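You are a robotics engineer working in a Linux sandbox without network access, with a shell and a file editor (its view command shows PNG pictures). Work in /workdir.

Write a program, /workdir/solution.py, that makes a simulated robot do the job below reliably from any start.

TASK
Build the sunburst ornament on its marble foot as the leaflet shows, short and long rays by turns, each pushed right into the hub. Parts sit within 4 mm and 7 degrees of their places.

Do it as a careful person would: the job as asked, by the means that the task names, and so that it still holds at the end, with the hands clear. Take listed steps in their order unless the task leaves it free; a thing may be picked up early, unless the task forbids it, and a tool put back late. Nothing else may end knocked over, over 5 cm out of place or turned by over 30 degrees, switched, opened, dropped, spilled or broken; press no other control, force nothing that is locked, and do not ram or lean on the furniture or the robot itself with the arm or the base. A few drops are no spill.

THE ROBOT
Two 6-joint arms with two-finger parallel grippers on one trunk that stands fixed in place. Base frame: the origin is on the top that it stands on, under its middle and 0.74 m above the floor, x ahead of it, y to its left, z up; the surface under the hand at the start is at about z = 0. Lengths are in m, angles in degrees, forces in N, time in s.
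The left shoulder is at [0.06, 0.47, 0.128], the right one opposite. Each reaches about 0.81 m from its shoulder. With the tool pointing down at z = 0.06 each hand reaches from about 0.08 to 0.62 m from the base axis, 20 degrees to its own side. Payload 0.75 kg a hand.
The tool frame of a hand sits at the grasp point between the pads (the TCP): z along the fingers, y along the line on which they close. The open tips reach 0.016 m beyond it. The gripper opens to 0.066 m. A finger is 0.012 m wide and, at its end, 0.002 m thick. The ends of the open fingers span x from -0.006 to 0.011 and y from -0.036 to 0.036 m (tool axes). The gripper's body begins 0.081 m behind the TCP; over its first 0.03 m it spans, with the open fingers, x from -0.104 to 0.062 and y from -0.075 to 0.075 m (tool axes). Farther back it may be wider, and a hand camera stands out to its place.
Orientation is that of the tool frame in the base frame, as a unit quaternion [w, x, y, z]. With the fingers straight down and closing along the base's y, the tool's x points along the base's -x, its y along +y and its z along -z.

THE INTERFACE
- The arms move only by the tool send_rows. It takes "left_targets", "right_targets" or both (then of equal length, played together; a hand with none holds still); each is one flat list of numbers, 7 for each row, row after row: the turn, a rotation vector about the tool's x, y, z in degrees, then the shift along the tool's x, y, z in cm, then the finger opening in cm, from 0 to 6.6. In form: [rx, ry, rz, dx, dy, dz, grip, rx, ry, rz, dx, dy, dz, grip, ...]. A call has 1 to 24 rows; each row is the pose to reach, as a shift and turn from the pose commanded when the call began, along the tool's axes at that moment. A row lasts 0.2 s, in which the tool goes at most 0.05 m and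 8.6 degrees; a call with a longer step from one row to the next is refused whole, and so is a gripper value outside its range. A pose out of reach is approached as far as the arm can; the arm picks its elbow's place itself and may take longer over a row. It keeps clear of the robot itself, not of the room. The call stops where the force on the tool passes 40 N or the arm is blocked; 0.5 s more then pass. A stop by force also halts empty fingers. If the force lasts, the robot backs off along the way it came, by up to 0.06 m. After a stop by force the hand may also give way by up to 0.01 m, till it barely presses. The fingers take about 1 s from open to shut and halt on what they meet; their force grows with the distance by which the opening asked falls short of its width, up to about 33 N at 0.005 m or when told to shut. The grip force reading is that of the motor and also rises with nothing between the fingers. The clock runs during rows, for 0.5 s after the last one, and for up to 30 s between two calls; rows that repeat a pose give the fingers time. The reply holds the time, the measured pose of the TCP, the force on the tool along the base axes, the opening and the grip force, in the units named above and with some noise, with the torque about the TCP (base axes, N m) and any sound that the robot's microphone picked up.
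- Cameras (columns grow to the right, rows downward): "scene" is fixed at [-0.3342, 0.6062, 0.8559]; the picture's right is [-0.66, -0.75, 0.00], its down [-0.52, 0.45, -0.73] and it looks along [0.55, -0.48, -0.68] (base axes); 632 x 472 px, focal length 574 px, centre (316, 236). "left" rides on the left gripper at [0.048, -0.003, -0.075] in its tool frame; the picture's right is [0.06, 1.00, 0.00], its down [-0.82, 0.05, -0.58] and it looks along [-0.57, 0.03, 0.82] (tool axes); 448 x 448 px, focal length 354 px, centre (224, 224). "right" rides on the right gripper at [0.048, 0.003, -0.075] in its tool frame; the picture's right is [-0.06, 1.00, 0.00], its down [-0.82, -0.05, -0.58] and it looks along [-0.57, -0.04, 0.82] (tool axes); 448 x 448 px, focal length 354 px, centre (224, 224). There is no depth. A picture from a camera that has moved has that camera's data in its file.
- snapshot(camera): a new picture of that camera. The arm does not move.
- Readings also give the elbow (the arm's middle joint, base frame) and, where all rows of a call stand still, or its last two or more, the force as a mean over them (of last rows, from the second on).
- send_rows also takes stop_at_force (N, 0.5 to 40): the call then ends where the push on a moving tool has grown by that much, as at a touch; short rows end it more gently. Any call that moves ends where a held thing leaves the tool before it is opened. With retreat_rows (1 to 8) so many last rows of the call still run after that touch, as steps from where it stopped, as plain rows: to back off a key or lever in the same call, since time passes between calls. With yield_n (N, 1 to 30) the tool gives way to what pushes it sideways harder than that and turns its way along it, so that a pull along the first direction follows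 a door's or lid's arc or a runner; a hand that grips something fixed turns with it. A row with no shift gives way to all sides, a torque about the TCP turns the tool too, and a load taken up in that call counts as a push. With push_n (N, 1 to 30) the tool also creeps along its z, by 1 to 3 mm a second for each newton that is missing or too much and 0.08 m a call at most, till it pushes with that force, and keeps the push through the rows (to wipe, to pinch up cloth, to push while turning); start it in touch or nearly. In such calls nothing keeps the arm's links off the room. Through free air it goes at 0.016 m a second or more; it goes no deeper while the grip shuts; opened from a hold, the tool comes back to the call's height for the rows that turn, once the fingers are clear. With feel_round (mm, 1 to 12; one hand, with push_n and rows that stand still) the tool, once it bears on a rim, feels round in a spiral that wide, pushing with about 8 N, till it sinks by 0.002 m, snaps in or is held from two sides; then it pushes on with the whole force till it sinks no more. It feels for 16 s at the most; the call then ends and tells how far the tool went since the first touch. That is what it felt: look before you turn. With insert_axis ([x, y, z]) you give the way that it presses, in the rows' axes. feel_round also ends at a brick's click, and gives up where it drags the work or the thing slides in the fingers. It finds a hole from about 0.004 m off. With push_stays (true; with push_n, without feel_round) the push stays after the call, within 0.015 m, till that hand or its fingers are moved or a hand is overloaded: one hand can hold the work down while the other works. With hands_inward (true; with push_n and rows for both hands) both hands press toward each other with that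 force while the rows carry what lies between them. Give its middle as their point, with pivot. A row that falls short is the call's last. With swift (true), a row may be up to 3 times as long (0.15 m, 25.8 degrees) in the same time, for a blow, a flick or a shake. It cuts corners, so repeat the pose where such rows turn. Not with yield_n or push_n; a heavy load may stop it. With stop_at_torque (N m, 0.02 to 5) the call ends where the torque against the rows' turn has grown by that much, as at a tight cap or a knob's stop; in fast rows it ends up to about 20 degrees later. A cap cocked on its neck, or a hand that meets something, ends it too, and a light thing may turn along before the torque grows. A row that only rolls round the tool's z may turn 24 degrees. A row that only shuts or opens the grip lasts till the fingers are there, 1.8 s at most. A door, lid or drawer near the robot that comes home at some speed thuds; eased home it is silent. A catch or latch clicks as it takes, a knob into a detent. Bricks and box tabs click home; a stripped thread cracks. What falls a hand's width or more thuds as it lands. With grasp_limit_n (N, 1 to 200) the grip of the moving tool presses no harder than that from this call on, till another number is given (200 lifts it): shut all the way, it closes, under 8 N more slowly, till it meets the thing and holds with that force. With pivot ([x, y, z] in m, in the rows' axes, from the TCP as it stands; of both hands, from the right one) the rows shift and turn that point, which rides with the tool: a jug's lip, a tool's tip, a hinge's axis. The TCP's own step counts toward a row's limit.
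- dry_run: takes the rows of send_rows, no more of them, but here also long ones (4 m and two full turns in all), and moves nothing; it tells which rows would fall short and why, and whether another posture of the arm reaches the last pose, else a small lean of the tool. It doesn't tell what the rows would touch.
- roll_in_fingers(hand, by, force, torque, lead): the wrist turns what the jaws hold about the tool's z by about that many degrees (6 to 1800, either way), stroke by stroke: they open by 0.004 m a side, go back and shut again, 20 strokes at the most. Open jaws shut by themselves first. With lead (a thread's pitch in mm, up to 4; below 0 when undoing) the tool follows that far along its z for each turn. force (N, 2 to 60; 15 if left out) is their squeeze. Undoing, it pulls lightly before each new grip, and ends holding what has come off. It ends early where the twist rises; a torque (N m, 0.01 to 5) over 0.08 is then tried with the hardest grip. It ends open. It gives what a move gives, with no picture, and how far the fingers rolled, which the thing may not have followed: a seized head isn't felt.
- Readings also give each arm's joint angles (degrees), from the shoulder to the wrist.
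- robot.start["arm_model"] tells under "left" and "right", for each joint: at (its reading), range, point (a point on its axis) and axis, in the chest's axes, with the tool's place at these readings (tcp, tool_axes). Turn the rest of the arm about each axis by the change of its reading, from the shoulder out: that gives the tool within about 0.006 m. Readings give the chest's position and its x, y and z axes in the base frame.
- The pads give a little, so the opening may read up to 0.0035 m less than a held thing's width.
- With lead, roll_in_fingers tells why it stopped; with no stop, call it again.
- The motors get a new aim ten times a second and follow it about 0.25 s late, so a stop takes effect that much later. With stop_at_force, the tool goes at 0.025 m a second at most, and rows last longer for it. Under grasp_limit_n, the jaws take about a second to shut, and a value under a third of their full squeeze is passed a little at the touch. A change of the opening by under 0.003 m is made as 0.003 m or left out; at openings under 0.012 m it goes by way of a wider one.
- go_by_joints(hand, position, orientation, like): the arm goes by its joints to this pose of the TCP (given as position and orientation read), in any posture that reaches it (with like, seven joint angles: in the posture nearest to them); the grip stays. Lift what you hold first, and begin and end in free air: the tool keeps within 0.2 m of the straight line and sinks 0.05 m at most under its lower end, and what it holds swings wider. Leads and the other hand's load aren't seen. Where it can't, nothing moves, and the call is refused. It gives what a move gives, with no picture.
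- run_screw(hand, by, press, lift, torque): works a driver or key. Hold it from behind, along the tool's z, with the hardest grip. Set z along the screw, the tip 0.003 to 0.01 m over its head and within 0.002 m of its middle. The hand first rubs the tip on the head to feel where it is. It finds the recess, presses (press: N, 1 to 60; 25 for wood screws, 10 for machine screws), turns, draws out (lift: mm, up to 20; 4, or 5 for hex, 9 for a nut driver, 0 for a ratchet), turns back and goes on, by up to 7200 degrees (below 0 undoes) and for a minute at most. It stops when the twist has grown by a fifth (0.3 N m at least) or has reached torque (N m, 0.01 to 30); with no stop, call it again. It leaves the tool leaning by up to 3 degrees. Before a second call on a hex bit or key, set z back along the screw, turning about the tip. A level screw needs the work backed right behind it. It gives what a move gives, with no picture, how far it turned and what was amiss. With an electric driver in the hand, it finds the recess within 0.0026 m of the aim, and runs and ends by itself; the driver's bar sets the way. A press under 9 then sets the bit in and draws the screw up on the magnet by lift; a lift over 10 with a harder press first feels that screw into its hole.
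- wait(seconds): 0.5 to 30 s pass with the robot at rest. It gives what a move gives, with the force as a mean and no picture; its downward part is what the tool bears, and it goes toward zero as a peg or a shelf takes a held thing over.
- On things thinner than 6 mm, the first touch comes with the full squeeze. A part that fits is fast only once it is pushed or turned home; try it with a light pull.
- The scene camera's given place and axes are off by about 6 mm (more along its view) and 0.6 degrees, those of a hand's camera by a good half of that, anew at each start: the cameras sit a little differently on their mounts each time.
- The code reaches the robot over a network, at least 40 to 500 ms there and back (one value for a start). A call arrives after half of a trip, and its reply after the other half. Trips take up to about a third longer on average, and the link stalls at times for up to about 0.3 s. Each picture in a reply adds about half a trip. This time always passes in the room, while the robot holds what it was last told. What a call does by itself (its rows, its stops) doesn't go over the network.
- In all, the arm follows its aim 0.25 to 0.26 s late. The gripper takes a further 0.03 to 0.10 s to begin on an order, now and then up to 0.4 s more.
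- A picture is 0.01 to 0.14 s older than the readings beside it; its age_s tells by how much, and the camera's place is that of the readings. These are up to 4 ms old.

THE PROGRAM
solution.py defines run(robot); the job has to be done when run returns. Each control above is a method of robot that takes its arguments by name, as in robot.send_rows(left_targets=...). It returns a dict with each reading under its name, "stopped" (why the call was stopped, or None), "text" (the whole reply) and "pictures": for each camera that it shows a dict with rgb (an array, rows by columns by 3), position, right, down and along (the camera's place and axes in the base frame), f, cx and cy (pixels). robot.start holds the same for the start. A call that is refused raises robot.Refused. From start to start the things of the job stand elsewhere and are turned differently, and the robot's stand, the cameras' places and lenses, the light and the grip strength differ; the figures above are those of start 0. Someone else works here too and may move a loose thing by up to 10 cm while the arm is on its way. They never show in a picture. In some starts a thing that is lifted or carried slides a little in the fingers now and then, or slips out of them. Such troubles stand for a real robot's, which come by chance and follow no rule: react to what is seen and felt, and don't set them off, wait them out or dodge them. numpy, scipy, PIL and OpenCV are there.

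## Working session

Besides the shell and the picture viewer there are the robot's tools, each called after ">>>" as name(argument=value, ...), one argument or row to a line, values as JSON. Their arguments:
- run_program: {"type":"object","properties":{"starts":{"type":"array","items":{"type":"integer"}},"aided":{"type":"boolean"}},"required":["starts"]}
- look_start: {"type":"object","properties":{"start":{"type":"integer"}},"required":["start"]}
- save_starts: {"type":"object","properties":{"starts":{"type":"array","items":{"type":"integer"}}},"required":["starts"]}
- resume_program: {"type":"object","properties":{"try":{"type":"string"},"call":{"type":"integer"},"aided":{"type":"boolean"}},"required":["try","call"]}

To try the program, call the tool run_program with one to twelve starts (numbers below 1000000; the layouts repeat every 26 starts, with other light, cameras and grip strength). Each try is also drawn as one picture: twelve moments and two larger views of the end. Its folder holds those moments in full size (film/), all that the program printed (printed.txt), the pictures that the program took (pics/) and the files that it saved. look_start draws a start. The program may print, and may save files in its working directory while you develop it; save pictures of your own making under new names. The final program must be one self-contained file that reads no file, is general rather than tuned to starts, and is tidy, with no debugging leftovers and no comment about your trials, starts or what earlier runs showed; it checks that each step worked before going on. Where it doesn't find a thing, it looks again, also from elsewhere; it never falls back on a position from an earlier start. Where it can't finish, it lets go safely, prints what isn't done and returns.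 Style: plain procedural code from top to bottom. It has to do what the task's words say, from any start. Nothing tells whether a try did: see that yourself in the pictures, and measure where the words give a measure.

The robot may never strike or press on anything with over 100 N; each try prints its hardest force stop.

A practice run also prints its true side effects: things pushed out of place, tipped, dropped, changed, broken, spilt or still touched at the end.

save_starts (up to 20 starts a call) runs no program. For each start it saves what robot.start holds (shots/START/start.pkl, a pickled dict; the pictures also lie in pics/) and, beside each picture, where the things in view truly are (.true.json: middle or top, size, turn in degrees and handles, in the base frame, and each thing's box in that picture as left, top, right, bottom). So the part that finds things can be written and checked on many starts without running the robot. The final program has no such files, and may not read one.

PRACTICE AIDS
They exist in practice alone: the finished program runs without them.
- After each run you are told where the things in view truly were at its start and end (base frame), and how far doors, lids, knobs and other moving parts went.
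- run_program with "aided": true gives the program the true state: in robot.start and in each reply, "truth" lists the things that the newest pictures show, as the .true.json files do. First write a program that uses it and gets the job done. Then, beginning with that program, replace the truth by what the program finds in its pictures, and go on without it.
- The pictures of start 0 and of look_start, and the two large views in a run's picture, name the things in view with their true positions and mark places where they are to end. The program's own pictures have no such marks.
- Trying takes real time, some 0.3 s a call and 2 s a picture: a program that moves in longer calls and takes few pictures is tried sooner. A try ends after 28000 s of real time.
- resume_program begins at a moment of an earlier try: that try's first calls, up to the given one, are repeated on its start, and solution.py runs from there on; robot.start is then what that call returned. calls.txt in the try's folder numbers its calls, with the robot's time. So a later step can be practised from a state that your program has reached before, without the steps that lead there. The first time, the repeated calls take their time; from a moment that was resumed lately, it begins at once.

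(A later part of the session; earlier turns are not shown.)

```bash
cd /workdir; cat src/p2_vision.py
```

```text
# ---------------------------------------------------------------- what is known
# Every frame has a pose in its parent's axes (the bench, a hand or another thing) and six rows
# in one shared covariance. The rows of a hand are the errors of its six joint readings.

STANDING = ["foot", *BLOCKS, "leaflet", *BEADS]
THINGS = [*STANDING, *SLOTS]
PARTS = [*BEADS, "hub", *RAY_LENGTH]
FRAMES = [*HANDS, "left base", "right base", "left camera", "right camera", *THINGS]
ROWS = {name: slice(6 * k, 6 * k + 6) for k, name in enumerate(FRAMES)}
covariance = np.zeros((6 * len(FRAMES), 6 * len(FRAMES)))
poses, parents = {}, {}
lost = set()  # things that are not where they were last seen
fallen = set()  # parts that have slipped out of the fingers
origins = {}  # where holders stood before they were dragged
arms = {hand: SimpleNamespace(error=np.zeros(6)) for hand in HANDS}


def spread(tilt, yaw, across, along):
    """A covariance from degrees about x and y, about z, and millimetres across and along z."""
    return np.diag(np.array([tilt * DEG, tilt * DEG, yaw * DEG, across * MM, across * MM, along * MM]) ** 2)


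def doubt_afresh(name, block):
    covariance[ROWS[name]] = covariance[:, ROWS[name]] = 0
    covariance[ROWS[name], ROWS[name]] = block


def doubt_more(name, block):
    covariance[ROWS[name], ROWS[name]] += block


def note(name, parent, pose, block):
    poses[name], parents[name] = pose, parent
    doubt_afresh(name, block)


def doubt_arms():
    for hand in HANDS:
        doubt_afresh(hand, np.diag(np.array([0.8, 0.8, 0.8, 2.2, 2.2, 2.2]) * DEG) ** 2)
        doubt_afresh(hand + " base", spread(0.25, 0.25, 3, 1.5))
        doubt_afresh(hand + " camera", spread(0.35, 0.35, 1.2, 3))


def joints(hand):
    """The true joint angles."""
    return arms[hand].read + arms[hand].error


def tool_at(hand, q):
    return link_poses(poses[hand + " base"], q)[6]


def where(name):
    if name is None:
        return np.eye(4)
    return tool_at(name, joints(name)) if name in HANDS else where(parents[name]) @ poses[name]


def leverage(name):
    """How a frame moves, in its own axes, with each row of the covariance."""
    if name is None:
        return np.zeros((6, len(covariance)))
    parent = name + " base" if name in HANDS else parents[name]
    rows = adjoint(inverse(where(name)) @ where(parent)) @ leverage(parent)
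    rows[:, ROWS[name]] += joint_twists(where(parent), joints(name)) if name in HANDS else np.eye(6)
    return rows


def relative(name, other):
    """The pose of one frame in the axes of another, and its leverage."""
    pose = inverse(where(other)) @ where(name)
    return pose, leverage(name) - adjoint(inverse(pose)) @ leverage(other)


def hand_over(name, parent):
    """Lets a thing ride with another parent from now on."""
    pose, rows = relative(name, parent)
    change = np.eye(len(covariance))
    change[ROWS[name]] = rows
    covariance[:] = change @ covariance @ change.T
    poses[name], parents[name] = pose, parent


def reframe(name, symmetry):
    """Gives a thing other axes, in which it looks the same."""
    change = np.eye(len(covariance))
    change[ROWS[name], ROWS[name]] = adjoint(inverse(symmetry))
    covariance[:] = change @ covariance @ change.T
    poses[name] = poses[name] @ symmetry


def learn(rows, misfit, noise):
    """A Kalman update with a measurement that is linear in the rows."""
    gain = np.linalg.solve(rows @ covariance @ rows.T + noise, rows @ covariance).T
    keep = np.eye(len(covariance)) - gain @ rows
    covariance[:] = keep @ covariance @ keep.T + gain @ noise @ gain.T
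    step = gain @ misfit
    for hand in HANDS:
        arms[hand].error = arms[hand].error + step[ROWS[hand]]
    for name in poses:
        poses[name] = poses[name] @ from_twist(step[ROWS[name]])


def found_things():
    return [name for name in THINGS if name in poses]


def bearers(name):
    """A thing and, in turn, the things that bear it."""
    return [name] + bearers(parents.get(name)) if name in THINGS else []


def borne_by(parent):
    return [name for name in found_things() if parents[name] == parent]


def missing(name):
    return name not in poses or not lost.isdisjoint(bearers(name))


def place_of(seat):
    return where(seat.bearer) @ seat.pose


def offset_from(seat, name):
    """How a part lies to a seat: where its mouth is (seat axes), its tilt, and the doubt across."""
    pose, rows = relative(name, seat.bearer)
    pose, mouth = inverse(seat.pose) @ pose, mouth_of(seat.kind)
    across = (pose[:3, :3] @ adjoint(shift(-mouth))[3:] @ rows)[:2]
    doubt = np.sqrt(np.linalg.eigvalsh(across @ covariance @ across.T).max())
    return carry(pose, mouth[None])[0] - mouth, np.arccos(min(pose[2, 2], 1)), doubt


def engaged(seat, name):
    offset, tilt, _ = offset_from(seat, name)
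    return np.linalg.norm(offset[:2]) < 4 * MM and -6 * MM < offset[2] < seat.depth - 3 * MM and tilt < 10 * DEG


def occupant(seat):
    """The part that has been left in a seat."""
    return next((name for name in borne_by(seat.bearer) if kind_of(name) == seat.kind
                 and np.linalg.norm(offset_from(seat, name)[0][:2]) < 6 * MM), None)


def berths(name):
    """The empty seats and slots that a part can slide into."""
    return [seat for seat in [*SEATS, *SLOTS.values()]
            if seat.kind == kind_of(name) and not missing(seat.bearer) and occupant(seat) is None]


def thing_bodies(names):
    return [placed(where(name), body) for name in names for body in SOLIDS[kind_of(name)]]


def finger_bodies(tool, opening):
    return [placed(tool, solid(finger_points(opening, side))) for side in (-1, 1)]


def hand_bodies(tool, opening):
    return [placed(tool, body) for body in HAND_BODIES] + finger_bodies(tool, opening)


def arm_bodies(hand, q=None):
    frames = link_poses(poses[hand + " base"], joints(hand) if q is None else q)
    links = [rod(*carry(frames[k], np.array([start, end])), radius) for k, start, end, radius in LINKS]
    return links + hand_bodies(frames[6], arms[hand].opening)


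def in_the_way(hand, names):
    """The bodies that may hide these things from a hand's camera, but for that hand's fingers."""
    others = [name for name in THINGS if name not in names and not missing(name)]
    return FIXTURES[1:] + arm_bodies(OTHER[hand]) + thing_bodies(others)


def hiding(hand, names):
    return in_the_way(hand, names) + finger_bodies(where(hand), arms[hand].opening)


# ---------------------------------------------------------------- seeing

def hidden(eye, points, bodies, margin):
    """Which points lie behind or in one of the bodies, these grown by the margin."""
    out = np.zeros(len(points), bool)
    middle = points.mean(0)
    size, sight_line = np.linalg.norm(points - middle, axis=1).max() + abs(margin), middle - eye
    for planes, centre, extent in bodies:
        share = min(max((centre - eye) @ sight_line / (sight_line @ sight_line), 0), 1)
        if np.linalg.norm(centre - eye - share * sight_line) > extent + size:
            continue
        at_eye = planes[:, :3] @ eye + planes[:, 3] - margin
        at_point = points @ planes[:, :3].T + planes[:, 3] - margin
        crossing = at_eye / (at_eye - at_point + 1e-12)
        enters = np.where(at_eye > 0, np.where(at_point < 0, crossing, 2), 0).max(1)
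        leaves = np.where((at_eye <= 0) & (at_point > 0), crossing, 1).min(1)
        out |= enters < leaves
    return out


def pixels(picture, points):
    return points[..., :2] / np.maximum(points[..., 2:], 1e-3) * picture.focal + picture.centre


def in_frame(picture, spots, border):
    return (np.abs(spots - picture.centre) < picture.centre - border).all(-1)


def showing(picture, kind, pose, camera, bodies):
    """The outline rows that show of a thing at this pose in the camera's axes, and their share."""
    eye = inverse(pose)[:3, 3]
    rows = outline(kind, eye)
    rows[:, 6] *= np.linalg.norm(np.cross(rows[:, 3:6], unit(rows[:, :3] - eye)), axis=1) + 0.01
    points = carry(pose, rows[:, :3])
    seen = in_frame(picture, pixels(picture, points), 6) & ~hidden(camera[:3, 3], carry(camera, points), bodies, MM)
    if len(SOLIDS[kind]) > 1:
        seen &= ~hidden(eye, rows[:, :3], SOLIDS[kind], -0.4 * MM)
    return rows[seen], rows[seen, 6].sum() / rows[:, 6].sum()


def edge_geometry(picture, pose, rows):
    """Pixels of outline rows, their normals, and how far a twist of the thing moves them that way."""
    points, directions = carry(pose, rows[:, :3]), rows[:, 3:6] @ pose[:3, :3].T
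    spots = pixels(picture, points)
    normals = unit(pixels(picture, points + 1e-4 * directions) - spots)[:, ::-1] * [1, -1]
    inward = -(normals * points[:, :2]).sum(1) / points[:, 2]
    pull = np.column_stack([normals, inward]) * picture.focal / points[:, 2:] @ pose[:3, :3]
    return spots, normals, np.hstack([np.cross(rows[:, :3], pull), pull])


def edge_strengths(picture, spots, normals, reach):
    """Along each normal, every half pixel: how clearly (0 to 1) an edge runs across it."""
    steps = np.arange(-2 * reach - 1, 2 * reach + 2) / 2
    grid = (spots[:, None] + steps[:, None] * normals[:, None]).astype(np.float32)
    aside = (normals[:, None, ::-1] * [1, -1]).astype(np.float32)
    lines = [cv2.remap(picture.smooth, grid + k * aside, None, cv2.INTER_LINEAR, borderMode=cv2.BORDER_REPLICATE)
             for k in (-1.2, 0, 1.2)]
    mean = sum(lines) / 3
    across = np.linalg.norm(mean[:, 2:] - mean[:, :-2], axis=2)
    along = np.linalg.norm(lines[2] - lines[0], axis=2)[:, 1:-1] / 2.4
    clear = across ** 2 / (across ** 2 + picture.grain ** 2 + 2 * along ** 2)
    peaks = (across[:, 1:-1] >= across[:, :-2]) & (across[:, 1:-1] > across[:, 2:])
    bend = np.minimum(across[:, :-2] - 2 * across[:, 1:-1] + across[:, 2:], -1e-6)
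    places = steps[2:-2] + 0.25 * np.clip((across[:, :-2] - across[:, 2:]) / bend, -2, 2)
    rank = across / (across + 0.3 * cv2.dilate(across, np.ones((1, 13))) + 1e-6) * 1.3
    return places, peaks * (clear * rank)[:, 1:-1]


def best_guesses(picture, pose, rows, prior):
    """A few unlike twists within the prior that put the outline on edges."""
    spots, normals, moves = edge_geometry(picture, pose, rows)
    sway = np.sqrt(np.einsum("ij,jk,ik->i", moves, prior, moves).mean())
    if sway < 0.6:
        return [np.zeros(6)]
    reach = int(min(3 * sway + 4, 60))
    _, strengths = edge_strengths(picture, spots, normals, reach)
    root = np.linalg.cholesky(prior + 1e-14 * np.eye(6))
    tries = rng.normal(size=(1500, 6))
    for blur in np.geomspace(max(sway / 3, 0.8), 0.8, 4):
        field = cv2.GaussianBlur(strengths.astype(np.float32), (0, 1), 2 * blur) * 5 * blur
        offsets = tries @ (moves @ root).T
        columns = np.clip(np.rint(2 * offsets).astype(int) + 2 * reach - 1, 0, field.shape[1] - 1)
        scores = np.tanh(field)[np.arange(len(rows)), columns] @ rows[:, 6] / rows[:, 6].sum()
        scores -= 0.004 * (tries ** 2).sum(1)
        leaders = []
        while len(leaders) < 6 and scores.max() > -9:
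            leaders.append(tries[scores.argmax()])
            scores[np.abs(offsets - offsets[scores.argmax()]).mean(1) < blur] = -9
        local = np.linalg.inv(np.eye(6) + (moves @ root).T @ (moves @ root) / len(rows) / (0.5 * blur) ** 2)
        tries = np.vstack([leaders, *(rng.multivariate_normal(k, local, 200) for k in leaders)])
    return [root @ k for k in leaders[:3]]


def settle(picture, start, twist, rows, prior):
    """Draws the outline onto the nearest edges: the twist, its weight and the share on edges."""
    stiffness = np.linalg.inv(prior + 1e-14 * np.eye(6))
    for slack in (1.5, 1.0, 0.7, 0.5):
        spots, normals, moves = edge_geometry(picture, start @ from_twist(twist), rows)
        places, strengths = edge_strengths(picture, spots, normals, 4)
        merit = strengths / (1 + (places / slack) ** 2 / 2) ** 2
        pick = np.arange(len(rows)), merit.argmax(1)
        weights = rows[:, 6] * merit[pick]
        worth = weights * min(0.3, 16 / rows[:, 6].sum()) / 0.3 ** 2
        weight = moves.T * worth @ moves
        pull = moves.T * worth @ places[pick]
        measured = weight @ twist + pull
        twist = np.linalg.solve(weight + stiffness, measured)
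    return SimpleNamespace(twist=twist, weight=weight, measured=measured,
                           support=weights.sum() / rows[:, 6].sum(), strain=twist @ stiffness @ twist)


def fit(picture, name, prior, restarts=0):
    """The best fit of a thing's outline within the prior; None if too little of it should show."""
    camera, kind = where(picture.hand + " camera"), kind_of(name)
    start, bodies = inverse(camera) @ where(name), hiding(picture.hand, [name])
    rows, share = showing(picture, kind, start, camera, bodies)
    if len(rows) < 12 or share < 0.2:
        return None
    guesses, fits = best_guesses(picture, start, rows, prior), []
    for centre in rng.multivariate_normal(np.zeros(6), prior, restarts, check_valid="ignore"):
        guesses.append(centre + best_guesses(picture, start @ from_twist(centre), rows, prior / 5)[0])
    for guess in guesses:
        rows, share = showing(picture, kind, start @ from_twist(guess), camera, bodies)
        if len(rows) >= 12:
            fits.append(settle(picture, start, guess, rows, prior))
    return max(fits, key=lambda one: one.support - 0.004 * one.strain, default=None)


def model_noise(picture, name):
    """What no fit gets rid of: the readings' noise, and distance judged from a size."""
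    pose, kind = relative(name, picture.hand + " camera")[0], kind_of(name)
    eye = inverse(pose)[:3, 3]
    far, noise = np.linalg.norm(eye), spread(0.6, 0.6, 3, 2) if name == "leaflet" else spread(0.08, 0.08, 0.08, 0.08)
    noise[3:, 3:] += (0.0004 * far) ** 2 * np.eye(3)
    if kind not in RAY_LENGTH:
        depth = eye * (0.1 * MM + 0.15 * far / picture.focal) / SOLIDS[kind][0][2]
        return noise + np.outer([*0 * Z, *depth], [*0 * Z, *depth])
    # Of a thin ray the picture tells only the plane that it lies in, and the line of sight to one end.
    tip_shows = in_frame(picture, pixels(picture, pose[:3, 3]), 8) and not hidden(
        where(picture.hand + " camera")[:3, 3], where(name)[None, :3, 3], hiding(picture.hand, [name]), 0)[0]
    end = Z * (0 if tip_shows else RAY_LENGTH[kind] - HEAD_LENGTH / 2)
    tilt = 5 * DEG * unit(np.cross(eye, Z))
    unseen = np.array([[*0 * Z, *0.04 * (eye - end)], [*tilt, *np.cross(end, tilt)]])
    return noise + unseen.T @ unseen


def sight(picture, name, leeway=()):
    """Learns a thing's pose from a picture, and tells what share of its outline was found.

    That is 0 if it was missed and None if it can't show. It is also sought within each further
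    leeway, where it must then fit clearly better.
    """
    rows, noise = relative(name, picture.hand + " camera")[1], model_noise(picture, name)
    best, widening, needed = None, 0, 0.42 if name in STANDING else 0.36
    for count, extra in enumerate((0, *leeway)):
        found = fit(picture, name, rows @ covariance @ rows.T + noise + extra, 14 * (count > 1 and best is None))
        if found is None and count == 0:
            return None
        if found and found.support > needed + 0.01 * count and found.strain < 20:
            best, widening, needed = found, extra, found.support + 0.07
        if needed > 0.85:
            break
    if best is None:
        return 0
    values, vectors = np.linalg.eigh(best.weight)
    roots = np.sqrt(np.maximum(values, 1e-3))
    whiten = roots[:, None] * vectors.T
    doubt_more(name, widening)
    learn(whiten @ rows, vectors.T @ best.measured / roots, np.eye(6) + whiten @ noise @ whiten.T)
    return best.support


def picture_from(hand, data):
    """Prepares a picture: edges are sought in the roots of its colours, things by their tint."""
    smooth = cv2.GaussianBlur(16 * np.sqrt(data["rgb"].astype(np.float32) + 10), (0, 0), 0.7)
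    logs = np.log(cv2.GaussianBlur(data["rgb"].astype(np.float32), (0, 0), 1) + 8)
    warmth, light = logs[..., 0] - logs[..., 2], logs.mean(2)
    warmth -= np.percentile(warmth, 12)
    light -= np.median(light[warmth < 0.05])
    tints = np.select([warmth < 0.17, (warmth > 0.55) & (light < -0.12), warmth > 0.55, light > -0.1],
                      [TABLE, BROWN, WOOD, PALE], DULL)
    grain = 1.5 + 2.5 * np.median(np.linalg.norm(np.diff(smooth, axis=0), axis=2))
    return SimpleNamespace(hand=hand, smooth=smooth, tints=tints, grain=grain, focal=data["f"],
                           centre=np.array([data["cx"], data["cy"]]) - 0.5)


# ---------------------------------------------------------------- finding things anew

TABLE, PALE, WOOD, BROWN, DULL, UNSEEN = range(6)
LOOKS = {  # how well each tint suits a thing's surface, and the bench around it
    "foot": [-1, 1, -0.5, -0.5, 0, 0], "leaflet": [-3, 1, 0, 0, 0.3, 0],
    "large bead": [-1, -0.3, 0.5, 1, 0.3, 0], "small bead": [-1, 1, -0.5, -0.5, 0.4, 0],
    **{kind: [-1, -1, 1, 0.6, 0, 0] for kind in BLOCKS}, **{kind: [-1, 0.6, 1, 1, 0.8, 0] for kind in RAY_LENGTH},
}
AROUND = [1, -0.2, -0.5, -0.3, 0, 0]


def rests(kind, may_have_fallen):
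    """The ways in which a thing can rest on a spot of the bench and look much the same."""
    if kind in BEADS:
        radius, half = BEADS[kind]
        tipped = [shift(radius * Z) @ turn(2, yaw * DEG) @ turn(1, tilt * DEG)
                  for tilt, most in ((62, 360), (90, 180)) for yaw in range(0, most, 30)]
        return np.array([shift(half * Z), *tipped * may_have_fallen])
    if kind in RAY_LENGTH:
        slope = (HEAD_PROFILE[1, 0] - RAY_RADIUS) / (RAY_LENGTH[kind] + HEAD_PROFILE[1, 1])
        return turn(2, [0, np.pi]) @ shift([-RAY_LENGTH[kind] / 2, 0, RAY_RADIUS]) @ turn(1, np.pi / 2 - slope)
    return turn(2, np.radians({"hub holder": [0, 90], "leaflet": [0]}.get(kind, [0, 180])))


def marks(kind):
    """Points on a thing that rests on the bench and points just around it."""
    if kind in BEADS:
        radius = BEADS[kind][0]
        return ring(0.7 * radius, 0, 1)[:, :3], ring(1.3 * radius + 2 * MM, 0, 1)[:, :3]
    if kind in RAY_LENGTH:
        spine = np.outer(np.linspace(0.004, RAY_LENGTH[kind] - 0.004, 9), Z)
        return spine, np.vstack([spine[::2] + 0.012 * Y, spine[::2] - 0.012 * Y])
    grid = np.array([(u, v) for u in np.linspace(-1, 1, 7) for v in np.linspace(-1, 1, 5)])
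    border = grid[np.abs(grid).max(1) == 1]
    if kind == "leaflet":
        low, high = LEAFLET_FACE[0], LEAFLET_FACE[2]
        before = [(u * high[0], low[1] - 0.01, 0) for u in np.linspace(-1, 1, 13)]
        beside = [(u * (high[0] + 0.012), low[1] + v, 1.77 * v) for u in (-1, 1) for v in (0, 0.02, 0.04)]
        return (low + high) / 2 + (high - low) * 0.47 * grid[:, [0, 1, 1]], np.array(before + beside)
    half = (FOOT_BOX if kind == "foot" else BLOCKS[kind])[1]
    return (np.column_stack([grid * (half[:2] - 4 * MM), np.full(len(grid), half[2])]),
            np.column_stack([border * (half[:2] + 14 * MM), np.full(len(border), half[2] / 2)]))


def unexplained(picture, name):
    """The picture's tints, but for what the robot and the other known things cover."""
    camera, size = where(picture.hand + " camera"), picture.tints.shape[::-1]
    grid = np.stack(np.meshgrid(*(np.arange(1.5, each, 4) for each in size)), -1)
    ways = np.dstack([(grid - picture.centre) / picture.focal, np.ones(grid.shape[:2])]) @ camera[:3, :3].T
    bench = camera[:3, 3] + ways * camera[2, 3] / np.maximum(-ways[..., 2:], 0.2)
    covered = hidden(camera[:3, 3], bench.reshape(-1, 3), hiding(picture.hand, [name]), 0).reshape(grid.shape[:2])
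    tints = np.where(cv2.resize(covered.astype(np.uint8), size, interpolation=cv2.INTER_NEAREST), UNSEEN, picture.tints)
    tints[0, 0] = UNSEEN
    return tints


def tints_at(picture, tints, points):
    spots = np.rint(pixels(picture, carry(inverse(where(picture.hand + " camera")), points))).astype(int)
    spots[~in_frame(picture, spots, 1)] = 0
    return tints[spots[..., 1], spots[..., 0]]


def likeness(picture, tints, kind, stands):
    """How much the picture looks like this thing at each of these poses, 1 at best."""
    total = []
    for points, merits in zip(marks(kind), (LOOKS[kind], AROUND)):
        met = tints_at(picture, tints, carry(stands, points))
        total.append(np.array(merits)[met].mean(-1) / np.maximum(0.1 + 0.9 * (met != UNSEEN).mean(-1), 0.5))
    return np.minimum(*total) * 0.6 + 0.2 * sum(total)


def likely_spot(picture, name):
    """The place and turn on the bench at which the picture looks most like this thing, and how much."""
    kind, tints = kind_of(name), unexplained(picture, name)
    step, rest = 0.005 if kind in BEADS else 0.004 if kind in RAY_LENGTH else 0.016, rests(kind, False)[0]
    xs, yaws = np.arange(-0.14, 0.55, step), np.arange(-170, 0, 180 if kind in BEADS else 12) * DEG
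    if kind == "leaflet":
        xs, yaws = np.arange(0.24, 0.62, step), np.arange(-125, -45, 7) * DEG
    places = np.stack(np.meshgrid(xs, np.arange(-0.6, 0.62, step), rest[2, 3]), -1).reshape(-1, 3)
    to_camera = inverse(where(picture.hand + " camera"))
    places = places[in_frame(picture, pixels(picture, carry(to_camera, places)), -60)]
    places = places[~np.isin(tints_at(picture, tints, places), [TABLE] + [UNSEEN] * (step < 0.01))]
    if len(places) == 0:
        return np.eye(4), 0
    tries = np.array([(x, y, yaw) for x, y, _ in places for yaw in yaws])
    for scale in (0.5, 0.25, 0):
        spots = shift(tries * [1, 1, 0]) @ turn(2, tries[:, 2])
        scores = likeness(picture, tints, kind, spots @ rest)
        leaders = tries[np.argsort(-scores)[:10]]
        tries = (leaders + scale * rng.normal(size=(60, len(leaders), 3)) * [step, step, 0.2]).reshape(-1, 3)
    return spots[scores.argmax()], scores.max()


def upright(pose):
    return pose[2, 2] > 0.98


def rest_on_bench(name, stand):
    """Learns that a thing is as high and as level as this pose."""
    pose = where(name)
    rows = np.kron(np.eye(2), pose[:3, :3]) @ leverage(name)
    misfit = [*np.cross(pose[:3, :3] @ stand[2, :3], Z)[:2], stand[2, 3] - pose[2, 3]]
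    tilt, height = (0.001, 1e-4) if upright(stand) else (0.5 if name in BEADS else 0.02, MM)
    learn(rows[[0, 1, 5]], np.array(misfit), np.diag([tilt, tilt, height]) ** 2)


def remembered():
    return dict(poses), dict(parents), covariance.copy(), [arms[hand].error for hand in HANDS], set(lost)


def recall(memory):
    for now, then in zip((poses, parents, lost), (memory[0], memory[1], memory[4])):
        now.clear()
        now.update(then)
    covariance[:] = memory[2]
    for hand, error in zip(HANDS, memory[3]):
        arms[hand].error = error


def try_stand(picture, name, stand):
    """Supposes that a thing rests like this on the bench, and tells how well it and its parts then fit."""
    camera = picture.hand + " camera"
    for part, slot in SLOTS.items():
        if slot.bearer == name and name not in poses:
            note(part, name, slot.pose, spread(1.5, 1.5, 0.6, 0.3))
    doubt = spread(2, 5, 15 if name == "leaflet" else 7, 5) if upright(stand) else spread(9, 1, 4, 6)
    note(name, camera, inverse(where(camera)) @ stand, doubt)
    support = sight(picture, name)
    if not support:
        return 0
    hand_over(name, None)
    rest_on_bench(name, stand)
    parts = [share for share in (sight(picture, part) for part in borne_by(name)) if share is not None]
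    return (support + np.mean(parts)) / 2 if parts else support - 0.04 * (not upright(stand))


def try_berth(picture, name, seat):
    """Supposes that a part has slid into a seat or slot, and tells how well it then fits."""
    note(name, seat.bearer, seat.pose, 0)
    unsettle(name)
    return sight(picture, name, [play_of(name, 12)]) or 0


def discover(picture, name):
    """Seeks a thing anywhere in this picture, and tells how well it fits."""
    kind, trials = kind_of(name), [(try_berth, seat) for seat in berths(name) if name in poses]
    spot, score = likely_spot(picture, name) if kind in LOOKS else (None, 0)
    if score > 0.5:
        stands = spot @ rests(kind, name in poses)
        if name == "foot":
            stands = stands[[np.argmax(stands[:, :3, 0] @ (where(name)[:3, 0] if name in poses else -Y))]]
        trials += [(try_stand, stand) for stand in stands]
    before = remembered()
    best, after = 0, before
    for trial, place in trials:
        lost.discard(name)
        merit = trial(picture, name, place)
        if merit > max(best, 0.4 if kind in PARTS else 0.5):
            best, after = merit, remembered()
        recall(before)
    recall(after)
    return best


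def play_of(name, slide=1.5):
    """How a thing may shift on what bears it: between the pads, round a pin or in a hole, or on the bench."""
    kind, parent = kind_of(name), parents[name]
    if parent is None:
        return spread(0.02, 1.5, slide, 0.05) if upright(poses[name]) else spread(3, 1, slide, slide)
    if parent in HANDS:
        pivot = inverse(poses[name]) @ shift(PAD)
        play = np.diag(np.array([0.7 * DEG, 3 * DEG, 0.7 * DEG, slide * MM, 0.3 * MM, slide * MM]) ** 2)
    elif kind in BEADS:
        pivot, play = np.eye(4), spread(1.5, 1, 0.5, slide / 2)
    else:
        pivot, play = shift((-0.03 if kind == "hub" else 0.01) * Z), spread(2, 1.5, 0.25, slide / 2)
    return adjoint(pivot) @ play @ adjoint(pivot).T


def unsettle(name, share=1.0):
    doubt_more(name, share ** 2 * play_of(name))


def take_in(picture, focus=()):
    """Learns from a picture where everything in it stands, and tells which things it showed.

    The things in focus are sought with more leeway, and a bead that has fallen over in all its poses.
    """
    seen = set()
    for name in THINGS:
        share = None
        if not missing(name):
            leeway = (2 * play_of(name), play_of(name, 9), 16 * play_of(name)) if name in focus else ()
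            share = sight(picture, name, leeway)
        loose = name in STANDING and parents.get(name) is None
        if name in lost or loose and (name not in poses or share == 0 or name in focus and name in fallen):
            share = discover(picture, name) or share
        if share:
            seen.add(name)
        elif share == 0 and loose and not missing(name):
            bare = tints_at(picture, unexplained(picture, name), carry(where(name), marks(name)[0])) == TABLE
            lost.update([name] if bare.mean() > 0.5 else [])
    return seen
```

```bash
cd /workdir; cat src/p3_motion.py; cat src/dev.py
```

```text
# ---------------------------------------------------------------- planning

JOINT_WEIGHTS = np.array([1.2, 1.2, 1.0, 0.6, 0.7, 0.45])
LINK_BALLS = [(k, balls_along(start, end, radius)) for k, start, end, radius in LINKS]
LINK_BALLS[0] = (1, LINK_BALLS[0][1][4:])
FAR = 0.04
MAY_STAND = {"leaflet": solid(corners([0.29, -0.1, 0], [0.7, 0.8, 0.28])),  # kept clear till these are found
             **{name: solid(corners([-0.1, -0.4, 0], [0.5, 0.4, 0.14])) for name in ("foot", *BLOCKS)}}


def load_of(hand):
    return next(iter(borne_by(hand)), None)


def obstacles(hand, leave_out=(), other_arm=True):
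    """The bodies that this arm has to keep off."""
    held = [hand] if other_arm else HANDS
    names = [name for name in found_things() if name not in leave_out and parents[name] not in held
             and not (name in lost and kind_of(name) in PARTS)]
    unknown = [body for name, body in MAY_STAND.items() if name not in poses]
    return FIXTURES + unknown + thing_bodies(names) + (arm_bodies(OTHER[hand]) if other_arm else [])


def gaps(centres, radii, bodies):
    """For each set of balls, its least distance from the bodies, FAR at most."""
    points, sizes = np.ascontiguousarray(centres.reshape(-1, 3).T), np.tile(radii, len(centres))
    least, squares = np.full(len(sizes), FAR), (points ** 2).sum(0)
    for planes, centre, extent in bodies:
        near = np.flatnonzero(squares - 2 * centre @ points < (extent + FAR + radii.max()) ** 2 - centre @ centre)
        least[near] = np.minimum(least[near], (planes[:, :3] @ points[:, near] + planes[:, 3:]).max(0) - sizes[near])
    return least.reshape(len(centres), len(radii)).min(1)


def clearance(hand, q, bodies, opening, load=None):
    """How far the arm, at each of these postures, keeps from the bodies and from itself."""
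    frames = link_poses(poses[hand + " base"], q)
    balls = hand_balls(opening)
    if load:
        part = BALLS[kind_of(load)]
        balls = np.vstack([balls, np.column_stack([carry(poses[load], part[:, :3]), part[:, 3]])])
    parts = [(6, balls)] + LINK_BALLS
    centres = np.concatenate([carry(frames[k], rows[:, :3]) for k, rows in parts], 1)
    least = gaps(centres, np.concatenate([rows[:, 3] for _, rows in parts]), bodies)
    outer = balls[(balls[:, 2] > -0.135) & (balls[:, 3] > 0.01)]
    for k, start, end, radius in LINKS[:2]:
        centres = carry(inverse(frames[k]) @ frames[6], outer[:, :3])
        least = np.minimum(least, 4 * gaps(centres, outer[:, 3], [rod(start, 0.85 * np.array(end), radius - 0.003)]))
    return least


def slack(hand, q):
    """How far the nearest joint is from its end."""
    read = q - arms[hand].error
    return np.minimum(read - JOINT_LOW[hand], JOINT_HIGH[hand] - read).min(-1)


def postures(hand, tools):
    return joint_angles(poses[hand + " base"], tools)


def slide(tools, way, distances):
    """Each tool pose shifted along its way by each of the distances."""
    return shift(np.asarray(way)[..., None, :] * np.asarray(distances)[:, None]) @ tools[..., None, :, :]


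def gap_costs(gap):
    return np.where(gap > 0.8 * MM, 6 * np.exp(-np.abs(gap) / 0.005) + 8 * np.exp(-np.abs(gap) / 0.0013), np.inf)


def stroke_costs(hand, strokes, bodies, opening, costs=0.0, within=np.inf):
    """Adds to the costs of rows of postures as they near obstacles, joint ends or a straight wrist.

    Rows that are unfit, or can't come within so much of the cheapest, cost infinitely much.
    """
    room = slack(hand, strokes).min(1)
    smooth = np.abs(np.diff(strokes, axis=1)).max((1, 2), initial=0) < 0.8
    straight = np.exp((17 * DEG - strokes[..., 4].min(1)) / (7 * DEG))
    costs = np.where((room > 0) & smooth, costs + 4 * np.exp(-np.abs(room) / 0.04) + straight, np.inf)
    order, totals = np.argsort(costs)[:np.isfinite(costs).sum()], np.full(len(strokes), np.inf)
    for first in range(0, len(order), 100):
        batch = order[first:first + 100]
        if costs[batch[0]] > totals.min() + within:
            break
        gap = clearance(hand, strokes[batch].reshape(-1, 6), bodies, opening).reshape(len(batch), -1).min(1)
        totals[batch] = costs[batch] + gap_costs(gap)
    return totals


def travel(first, second):
    return np.linalg.norm((first - second) * JOINT_WEIGHTS, axis=-1)


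def route(hand, goal):
    """Postures that lead from the present one to the goal through free air, or None."""
    bodies, opening, load = obstacles(hand), arms[hand].opening, load_of(hand)
    ends = np.array([joints(hand), goal])
    end_gaps = clearance(hand, ends, bodies, opening, load)

    def free(q):
        from_ends = travel(q[:, None], ends)
        needed = np.minimum((end_gaps - 0.002 - 0.25 * np.abs(end_gaps) + 0.03 * from_ends).min(1), 0.02)
        return clearance(hand, q, bodies, opening, load) > needed

    def passable(first, second):
        return free(np.linspace(first, second, 3 + int(travel(first, second) / 0.03))).all()

    if passable(*ends):
        return ends[1:]
    tools = tool_at(hand, ends)
    ways = [np.broadcast_to(Z, (2, 3)), -tools[:, :3, 2], unit(Z + X - tools[:, :3, 2])]
    nodes = np.vstack([postures(hand, slide(tools, way, [0.04, 0.08, 0.14])).reshape(-1, 6) for way in ways])
    nodes = np.vstack([nodes[slack(hand, nodes) > 0], HOME[hand]])
    mixes = rng.random((250, 1))
    drawn = mixes * rng.choice(nodes, 250) + (1 - mixes) * rng.choice(nodes, 250)
    drawn += rng.normal(size=(250, 6)) * rng.uniform(0.03, 0.3, (250, 1)) / JOINT_WEIGHTS
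    nodes = np.vstack([nodes, drawn[slack(hand, drawn) > 0]])
    nodes = np.vstack([ends, nodes[free(nodes)][:90]])
    lengths = travel(nodes[:, None], nodes) + 0.15
    for _ in range(200):
        reached, before = dijkstra(lengths, indices=0, return_predecessors=True)
        if np.isinf(reached[1]):
            return None
        path = [1]
        while path[0]:
            path.insert(0, before[path[0]])
        blocked = [(a, b) for a, b in zip(path, path[1:]) if not passable(nodes[a], nodes[b])]
        if not blocked:
            return nodes[path[1:]]
        for a, b in blocked:
            lengths[a, b] = lengths[b, a] = 0
    return None


def way_up(hand):
    """Postures that lift the hand above everything on the bench, leaning it as the reach demands."""
    tool = where(hand)
    rise = max(0.33 - tool[2, 3], 0.01) * (Z - 0.1 * X)
    axis = unit(np.cross(tool[:3, 3] - SHOULDER[hand][:3, 3], Z))
    shares = np.linspace(0.25, 1, 4)[:, None]
    leans = np.arange(0, 60, 5)[:, None, None] * DEG * shares * axis
    tools = from_twist(np.concatenate([leans, 0 * leans], -1).reshape(-1, 6)).reshape(-1, 4, 4, 4) @ tool
    tools[..., :3, 3] = tool[:3, 3] + shares * rise
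    paths = postures(hand, tools)
    return paths[np.argmax(np.isfinite(paths).all((1, 2)) & (slack(hand, paths[:, -1]) > 0))]


def looking_from(hand, eyes, target, up):
    """Tool poses whose camera is at the eyes, sees the target and has `up` toward the picture's top."""
    cameras = aimed(eyes, target - eyes, np.cross(target - eyes, up)) @ turn(0, -8 * DEG)
    return cameras @ inverse(poses[hand + " camera"])


HOME = {hand: joint_angles(SHOULDER[hand], shift([0.27, 0.42 * SIDE[hand], 0.34]) @ turn(1, np.pi)) for hand in HANDS}


# ---------------------------------------------------------------- moving
# An arm's goal is the posture that it should read; its aim is what it is told, so that it gets there
# against friction and weight.

TRAIL = np.array([[-0.14, -3.85, -0.88, -0.2, -0.2, -0.17],  # of falling angles; the shoulder's per metre of reach
                  [0.14, -0.3, 0, 0.2, 0.2, 0.17]]) * DEG  # of rising angles


def hear(reply):
    """Takes the readings from a reply; the tool's pose refines the coarser joint angles."""
    for hand, arm in arms.items():
        q = np.radians(reply[hand + "_joint angles"])[[0, 1, 3, 4, 5, 6]]
        q[[0, 3, 5]] *= -SIDE[hand]
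        pose = shift(reply[hand + "_position"])
        pose[:3, :3] = Rotation.from_quat(np.roll(reply[hand + "_orientation"], -1)).as_matrix()
        trust = 0.0006 / np.array([0.0008] * 3 + [0.00012] * 3)
        rows = trust[:, None] * joint_twists(SHOULDER[hand], q)
        misfit = trust * to_twist(inverse(link_poses(SHOULDER[hand], q)[6]) @ pose)
        arm.read = q + np.linalg.solve(rows.T @ rows + np.eye(6), rows.T @ misfit)
        arm.opening = max(reply[hand + "_gripper_width"], 0)
        arm.angles = reply[hand + "_joint angles"]


def begin(robot):
    hear(robot.start)
    for hand, arm in arms.items():
        arm.aim = arm.goal = arm.read
        arm.grip, arm.rising, arm.trim = WIDE_OPEN, np.ones(6, int), np.zeros((2, 6))
        note(hand + " base", None, SHOULDER[hand], 0)
        note(hand + " camera", hand, CAMERA[hand], 0)
    doubt_arms()


def reset_aim(robot, hand):
    """Aims the arm at its present pose: rows count from its aim, which is unknown at first and after a stop."""
    arm = arms[hand]
    arm.aim = arm.goal = arm.read
    tool = link_poses(SHOULDER[hand], arm.read)[6]
    orientation = np.roll(Rotation.from_matrix(tool[:3, :3]).as_quat(), 1)
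    with suppress(robot.Refused):
        hear(robot.go_by_joints(hand=hand, position=tool[:3, 3].tolist(), orientation=orientation.tolist(),
                                like=list(arm.angles)))


def trailing(hand, q):
    """How far the joints stay behind their aim on their present ways."""
    arm, frames = arms[hand], link_poses(SHOULDER[hand], q)
    reach = np.linalg.norm(((frames[4] + frames[6]) / 2 - SHOULDER[hand])[:2, 3])
    return (TRAIL * [1, reach, 1, 1, 1, 1] + arm.trim)[arm.rising, range(6)]


def small_steps(hand, start, path, pace):
    """Fills in postures along a path, so that no row is longer than the pace allows.

    A stretched arm goes more slowly, for its friction then reads as a large force.
    """
    steps = []
    for first, second in zip([start, *path], path):
        between = np.linspace(first, second, 21)
        tools = link_poses(SHOULDER[hand], between)[6]
        twists = to_twist(inverse(tools[:-1]) @ tools[1:])
        sizes = np.maximum(np.linalg.norm(twists[:, :3], axis=1) / (7 * DEG), np.linalg.norm(twists[:, 3:], axis=1) / 0.04)
        sizes /= np.minimum(pace, np.maximum((between[1:, 2] / DEG - 28) / 50, 0.25))
        rows = np.append(0, np.cumsum(sizes + 1e-9))
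        shares = np.interp(np.linspace(0, rows[-1], 2 + int(rows[-1]))[1:], rows, np.linspace(0, 1, 21))
        steps += list(first + np.outer(shares, second - first))
    return np.array(steps)


def as_rows(hand, aims):
    tools = link_poses(SHOULDER[hand], np.vstack([arms[hand].aim, aims]))[6]
    twists = to_twist(inverse(tools[0]) @ tools[1:]) * np.repeat([1 / DEG, 100], 3)
    for before, twist in zip(twists, twists[1:]):
        if np.linalg.norm(twist[:3] - before[:3]) > 180:
            twist[:3] -= 360 * unit(twist[:3])
    return {hand + "_targets": np.column_stack([twists, np.full(len(aims), 100 * arms[hand].grip)]).ravel().tolist()}


def allowed(robot, hand, path):
    """Asks the robot whether it can follow these postures."""
    steps = small_steps(hand, arms[hand].goal, path - arms[hand].error, 1)
    steps = steps[np.unique(np.linspace(0, len(steps) - 1, 24).round().astype(int))]
    try:
        return "fall short" not in robot.dry_run(**as_rows(hand, steps))["text"]
    except robot.Refused:
        return False


def send(robot, hand, aims):
    arm = arms[hand]
    try:
        reply = robot.send_rows(**as_rows(hand, aims))
    except robot.Refused as refusal:
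        reset_aim(robot, hand)
        raise Failed(f"the {hand} arm's move was refused: {refusal}") from refusal
    hear(reply)
    arm.aim = aims[-1]
    if reply["stopped"] or "out of reach" in reply["text"]:
        reset_aim(robot, hand)
        raise Failed(f"the {hand} arm stopped: {reply['stopped'] or 'out of reach'}")


def follow(robot, hand, path, pace=1.0):
    """Sends the arm through these postures and lets it settle."""
    if not np.isfinite(path).all():
        raise Failed(f"the {hand} arm doesn't reach that far")
    arm, aims = arms[hand], []
    for goal in small_steps(hand, arm.goal, path - arm.error, pace):
        arm.rising = np.where(np.abs(goal - arm.goal) > 0.02 * DEG, goal > arm.goal, arm.rising)
        arm.goal = goal
        aims.append(goal + trailing(hand, goal))
    aims = small_steps(hand, arm.aim, aims + aims[-1:], 1.15)
    for part in np.array_split(aims, 1 + (len(aims) - 1) // 24):
        send(robot, hand, part)


def move_straight(robot, hand, offset, pace=0.4):
    """Shifts the tool from its goal along a straight line, as far as the joints allow."""
    tool, length = tool_at(hand, arms[hand].goal + arms[hand].error), np.linalg.norm(offset)
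    path = postures(hand, slide(tool, unit(offset), np.linspace(0, length, 2 + int(length / 0.008))[1:]))
    within = np.logical_and.accumulate(slack(hand, path) > -0.3 * DEG)
    if within.any():
        follow(robot, hand, path[within], pace)


def set_grip(robot, hand, opening):
    arms[hand].grip = min(opening, WIDE_OPEN)
    send(robot, hand, np.tile(arms[hand].aim, (3, 1)))


def take_route(robot, hand, path):
    follow(robot, hand, np.repeat(path, 2, axis=0)[:-1])


def at_home(hand):
    return travel(joints(hand), HOME[hand]) < 0.1


def park(robot, hand):
    if not at_home(hand):
        path = route(hand, HOME[hand])
        if path is None:
            raise Failed(f"the {hand} arm finds no way back")
        take_route(robot, hand, path)


def go(robot, hand, strokes, costs, opening=None):
    """Moves to the start of the cheapest stroke that can be reached, and tells which that is.

    Empty fingers take the given opening: before the move if it is narrower, else after it.
    """
    other, tried = OTHER[hand], []
    if opening and opening < arms[hand].grip:
        set_grip(robot, hand, opening)
    for k in np.argsort(costs)[:np.isfinite(costs).sum()]:
        if any(travel(strokes[k, 0], earlier) < 0.25 for earlier in tried):
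            continue
        tried.append(strokes[k, 0])
        crowded = len(tried) > 2 or clearance(hand, strokes[k], arm_bodies(other), WIDE_OPEN).min() < 0.015
        if crowded and not load_of(other):
            park(robot, other)
        path = route(hand, strokes[k, 0])
        if path is not None and allowed(robot, hand, np.vstack([path, strokes[k]])):
            take_route(robot, hand, path)
            if opening and opening > arms[hand].grip:
                set_grip(robot, hand, opening)
            return k
        if len(tried) == 8:
            break
    raise Failed(f"the {hand} arm finds no way there")


def snapshot(robot, hand):
    picture = picture_from(hand, robot.snapshot(camera=hand)["pictures"][hand])
    picture.stance = {each: (arm.read, arm.opening) for each, arm in arms.items()}
    return picture


def move_to_view(robot, hand, points, far, liking, leave_out=(), keep_off=()):
    """Brings a camera to where it sees the points from about this far, if it can before the bare bench.

    liking gives a cost for each direction from the points to the camera.
    """
    middle, count = points.mean(0), 3000
    ways = unit(rng.normal(size=(count, 3)))
    ways[:, 2] = np.abs(ways[:, 2])
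    distances = far * rng.uniform(0.85, 1.4, count)
    eyes = middle + distances[:, None] * ways
    q = postures(hand, looking_from(hand, eyes, middle, rng.normal(size=(count, 3))))
    costs = liking(ways) + 3 * np.abs(distances / far - 1) + 0.4 * travel(q, joints(hand))
    costs[~(slack(hand, q) > 2 * DEG)] = np.inf
    costs[np.argsort(costs)[150:]] = np.inf
    opening = None if load_of(hand) else WIDE_OPEN
    chosen = np.flatnonzero(np.isfinite(costs))
    gap = clearance(hand, q[chosen], obstacles(hand) + list(keep_off), opening or arms[hand].opening, load_of(hand))
    costs[chosen] += np.where(gap > 0.015, np.exp(-np.abs(gap) / 0.015), np.inf)
    bodies = in_the_way(hand, leave_out)
    for k in np.flatnonzero(np.isfinite(costs)):
        costs[k] += 6 * hidden(eyes[k], points, bodies, 3 * MM).mean()
        costs[k] += hidden(eyes[k], points + 0.5 * unit(points - eyes[k]), bodies, 5 * MM).mean()
    go(robot, hand, q[:, None], costs, opening)


def creep_up(robot, hand, tool, way, point, within):
    """Comes to a tool pose along a way, till a point (tool axes) is on that line.

    On the last stretch every joint turns as it will when the tool goes on, so that its friction is
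    taken up. What is still missing then trims the aims, and the stretch is repeated.
    """
    arm = arms[hand]
    goal, before = postures(hand, slide(tool, way, [0, -0.008]))
    if not slack(hand, goal) > -0.3 * DEG:
        raise Failed(f"the {hand} arm doesn't reach that far")
    before = goal - np.sign(goal - before) * np.maximum(np.abs(goal - before), 0.35 * DEG)
    for _ in range(4):
        follow(robot, hand, np.linspace(before, goal, 4)[[0, 0, 1, 2, 3]], 0.3)
        arm.trim[arm.rising, range(6)] += 0.55 * np.clip(goal - joints(hand), -0.5 * DEG, 0.5 * DEG)
        miss = (carry(tool, point[None]) - carry(where(hand), point[None]))[0]
        if np.linalg.norm(miss - way * (miss @ way)) < within and abs(miss @ way) < within + MM:
            break


# ================================================================ DEV ONLY
import pickle, time, traceback, sys, os
np.set_printoptions(precision=2, suppress=True, linewidth=200)
DEV = SimpleNamespace(n=0, pics=[], log=[], fits=[], t0=time.time(), t=0, truth={}, raw=[], out=open('dev.txt', 'w'))
def dev_fmt(T):
    return f"{T[:3,3]*1000} rot {to_twist(T)[:3]/DEG}"
def say(*a):
    print(f"[{DEV.n} t{DEV.t:.0f} r{time.time()-DEV.t0:.0f}]", *a, flush=True, file=DEV.out)
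class Spy:
    def __init__(s, robot): s.r = robot; s.start = robot.start; s.Refused = robot.Refused
    def __getattr__(s, name):
        def call(**kw):
            DEV.n += 1
            try: reply = getattr(s.r, name)(**kw)
            except s.r.Refused as e:
                say("REFUSED", name, e); raise
            DEV.t = reply.get("t", DEV.t)
            if name not in ("snapshot", "dry_run"): DEV.last = reply
            for th in reply.get("truth", None) or []: DEV.truth[th["name"]] = th
            if name == "dry_run" and "fall short" in reply["text"]: say("dry:", reply["text"][:200])
            if name not in ("snapshot", "dry_run"):
                extra = [l for l in reply["text"].split("\n") if not l.startswith(("t:", "left_", "right_", "chest", "left joints", "right joints", "stops so far"))]
                if extra or reply["stopped"]: say("REPLY", reply["stopped"], extra)
            return reply
        return call
def dev_overlay(pic):
    im = cv2.resize(np.ascontiguousarray(pic.rgb), None, fx=2, fy=2, interpolation=cv2.INTER_CUBIC)
    cam = where(pic.hand + " camera")
    for n, ok in pic.ok.items():
        if n not in poses: continue
        T = inverse(cam) @ where(n)
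        rows, _ = showing(pic, kind_of(n), T, cam, hiding(pic.hand, [n]))
        col = (0, 200, 255) if ok is None else (0, 255, 0) if ok else (255, 0, 0)
        for u, v in pixels(pic, carry(T, rows[::2, :3])):
            x, y = int(round(2 * u)), int(round(2 * v)); im[y:y + 2, x:x + 2] = col
    cv2.putText(im, f"{pic.n} {pic.hand}", (30, 30), 0, 0.9, (255, 255, 0), 2)
    cv2.imwrite(f"o{pic.n:04d}.jpg", im[..., ::-1], [1, 85])
def dev_flush():
    if DEV.pics:
        pic = DEV.pics.pop(); dev_overlay(pic); say("pic", pic.n, pic.hand, " ".join(DEV.fits)); DEV.fits.clear()
def wrap(name):
    def deco(f):
        g = globals()[name]; globals()[name] = lambda *a, **k: f(g, *a, **k)
    return deco
@wrap("picture_from")
def _(g, hand, data):
    p = g(hand, data); p.rgb = data["rgb"]; p.n = DEV.n; p.ok = {}; DEV.pics.append(p); return p
@wrap("snapshot")
def _(g, *a):
    dev_flush(); p = g(*a); DEV.raw.append((p.n, p.hand, remembered(), {h: dict(vars(arms[h])) for h in HANDS})); return p
@wrap("fit")
def _(g, p, n, *a):
    r = g(p, n, *a)
    if r: DEV.fits.append(f"{n.replace(' ','').replace('holder','H').replace('short','s').replace('long','l').replace('ray','r')}:{r.support:.2f}/{r.strain:.0f}")
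    return r
@wrap("sight")
def _(g, p, n, *a):
    r = p.ok[n] = g(p, n, *a); return r
@wrap("follow")
def _(g, robot, hand, path, *a, **k):
    dev_flush()
    g(robot, hand, path, *a, **k); arm = arms[hand]; r = DEV.last
    DEV.log.append((DEV.n, hand, arm.aim.copy(), arm.read.copy(), r[hand + "_contact_force"], r[hand + "_wrist_torque"], load_of(hand), arm.goal.copy(), arm.rising.copy()))
    name = load_of(hand)
    if name and getattr(DEV, "seat", None):
        m, tilt, doubt = offset_from(DEV.seat, name)
        if np.linalg.norm(m[:2]) < 0.02: say(f"   mouth {m*1000} (entry {DEV.seat.depth*1000:.0f}) tilt {tilt/DEG:.1f} +-{doubt*1000:.2f} F {r[hand + '_contact_force']} off {(arm.goal-arm.read)/DEG} w {arm.opening*1000:.1f}")
@wrap("set_grip")
def _(g, robot, hand, *a):
    dev_flush(); r = g(robot, hand, *a); say("grip", hand, f"{a[0]*1000:.0f} -> {arms[hand].opening*1000:.1f} mm {DEV.last[hand + '_finger_force']} N"); return r
@wrap("go")
def _(g, robot, hand, strokes, costs, *a):
    dev_flush(); k = g(robot, hand, strokes, costs, *a); say("go", sys._getframe(2).f_code.co_name, hand, (strokes[k, 0] / DEG).round(), f"cost {costs[k]:.1f} best {costs.min():.1f} of {np.isfinite(costs).sum()}"); return k
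@wrap("creep_up")
def _(g, robot, hand, tool, way, point, *a):
    n = DEV.n; r = g(robot, hand, tool, way, point, *a)
    say("creep", DEV.n - n, "calls; miss", (inverse(tool) @ where(hand) @ np.r_[point, 1] - np.r_[point, 1])[:3] * 1000, "rot", to_twist(inverse(tool) @ where(hand))[:3] / DEG); return r
@wrap("look")
def _(g, robot, hands, focus):
    r = g(robot, hands, focus); dev_flush()
    name = focus[0]
    if getattr(DEV, "seat", None) and not missing(name) and kind_of(name) == DEV.seat.kind:
        m, tilt, doubt = offset_from(DEV.seat, name)
        if np.linalg.norm(m[:2]) < 0.02: say(f"   seen  {m*1000} tilt {tilt/DEG:.1f} +-{doubt*1000:.2f}")
    return r
@wrap("discover")
def _(g, p, n):
    r = g(p, n); DEV.fits.append(f"<discover {n} {r:.2f}>"); return r
def dev_grip(name):
    T = inverse(poses[name]); pad = carry(T, np.array([[PAD_X, 0, 0.009]]))[0]
    return f"pad {pad*1000} lean {np.degrees(np.arctan2(T[2,0], -T[2,2])):.0f} roll {np.degrees(np.arcsin(T[2,1])):.0f} w {arms[parents[name]].opening*1000:.1f}"
def dev_state():
    for n in found_things(): say("  ", n, "on", parents[n], dev_fmt(poses[n]))
    for h in HANDS: say("  ", h, arms[h].error / DEG, "+-", np.sqrt(np.diag(covariance)[ROWS[h]]) / DEG, "cam", dev_fmt(inverse(CAMERA[h]) @ poses[h + " camera"]))
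def dev_save(tag):
    dev_flush(); pickle.dump((remembered(), {h: vars(arms[h]) for h in HANDS}, {k: v for k, v in globals().items() if k in DEV_KEEP}), open(f"ck{DEV.n:04d}.pkl", "wb")); say("CHECKPOINT", tag)
DEV_KEEP = ()
def dev_load(path):
    m, a, g = pickle.load(open(path, "rb")); m = (*m, set())[:5]; DEV.n = int(path[-8:-4])
    for h in HANDS: vars(arms[h]).update(a[h])
    recall(m); globals().update(g)
@wrap("survey")
def _(g, robot):
    g(robot); DEV.fits.clear(); dev_state(); dev_save("survey")
@wrap("pick")
def _(g, robot, hand, name, *a):
    DEV.seat = None; say("PICK", name, hand); r = g(robot, hand, name, *a); say("  in hand", dev_grip(name)); return r
@wrap("pass_on")
def _(g, robot, hand, name, *a):
    DEV.seat = None; say("PASS", name, hand); r = g(robot, hand, name, *a); say("  in hand", dev_grip(name)); return r
@wrap("insert")
def _(g, robot, hand, name, seat):
    DEV.seat = seat; say("INSERT", name, hand); return g(robot, hand, name, seat)
@wrap("search")
def _(g, robot, name):
    say("SEARCH", name); return g(robot, name)
@wrap("confirm")
def _(g, robot, name):
    say("CONFIRM", name); return g(robot, name)
@wrap("recover")
def _(g, robot):
    dev_flush(); say("TROUBLE", repr(sys.exc_info()[1]), "lost", lost); g(robot); dev_save("recovered")
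@wrap("fit_part")
def _(g, robot, names, seat):
    name = g(robot, names, seat); say("FITTED", name, parents[name], offset_from(seat, name)[0] * 1000, filled(seat), 'hub', dev_fmt(poses['hub'])); dev_save("fitted " + name); return name
_run = run
def run(robot):
    try:
        (dev_main if "dev_main" in globals() else _run)(Spy(robot))
    except Exception:
        traceback.print_exc(file=DEV.out); print('CRASH', repr(sys.exc_info()[1]))
    dev_flush(); dev_state(); pickle.dump(DEV.log, open("log.pkl", "wb")); pickle.dump(DEV.raw, open("raw.pkl", "wb")); say("END")
```

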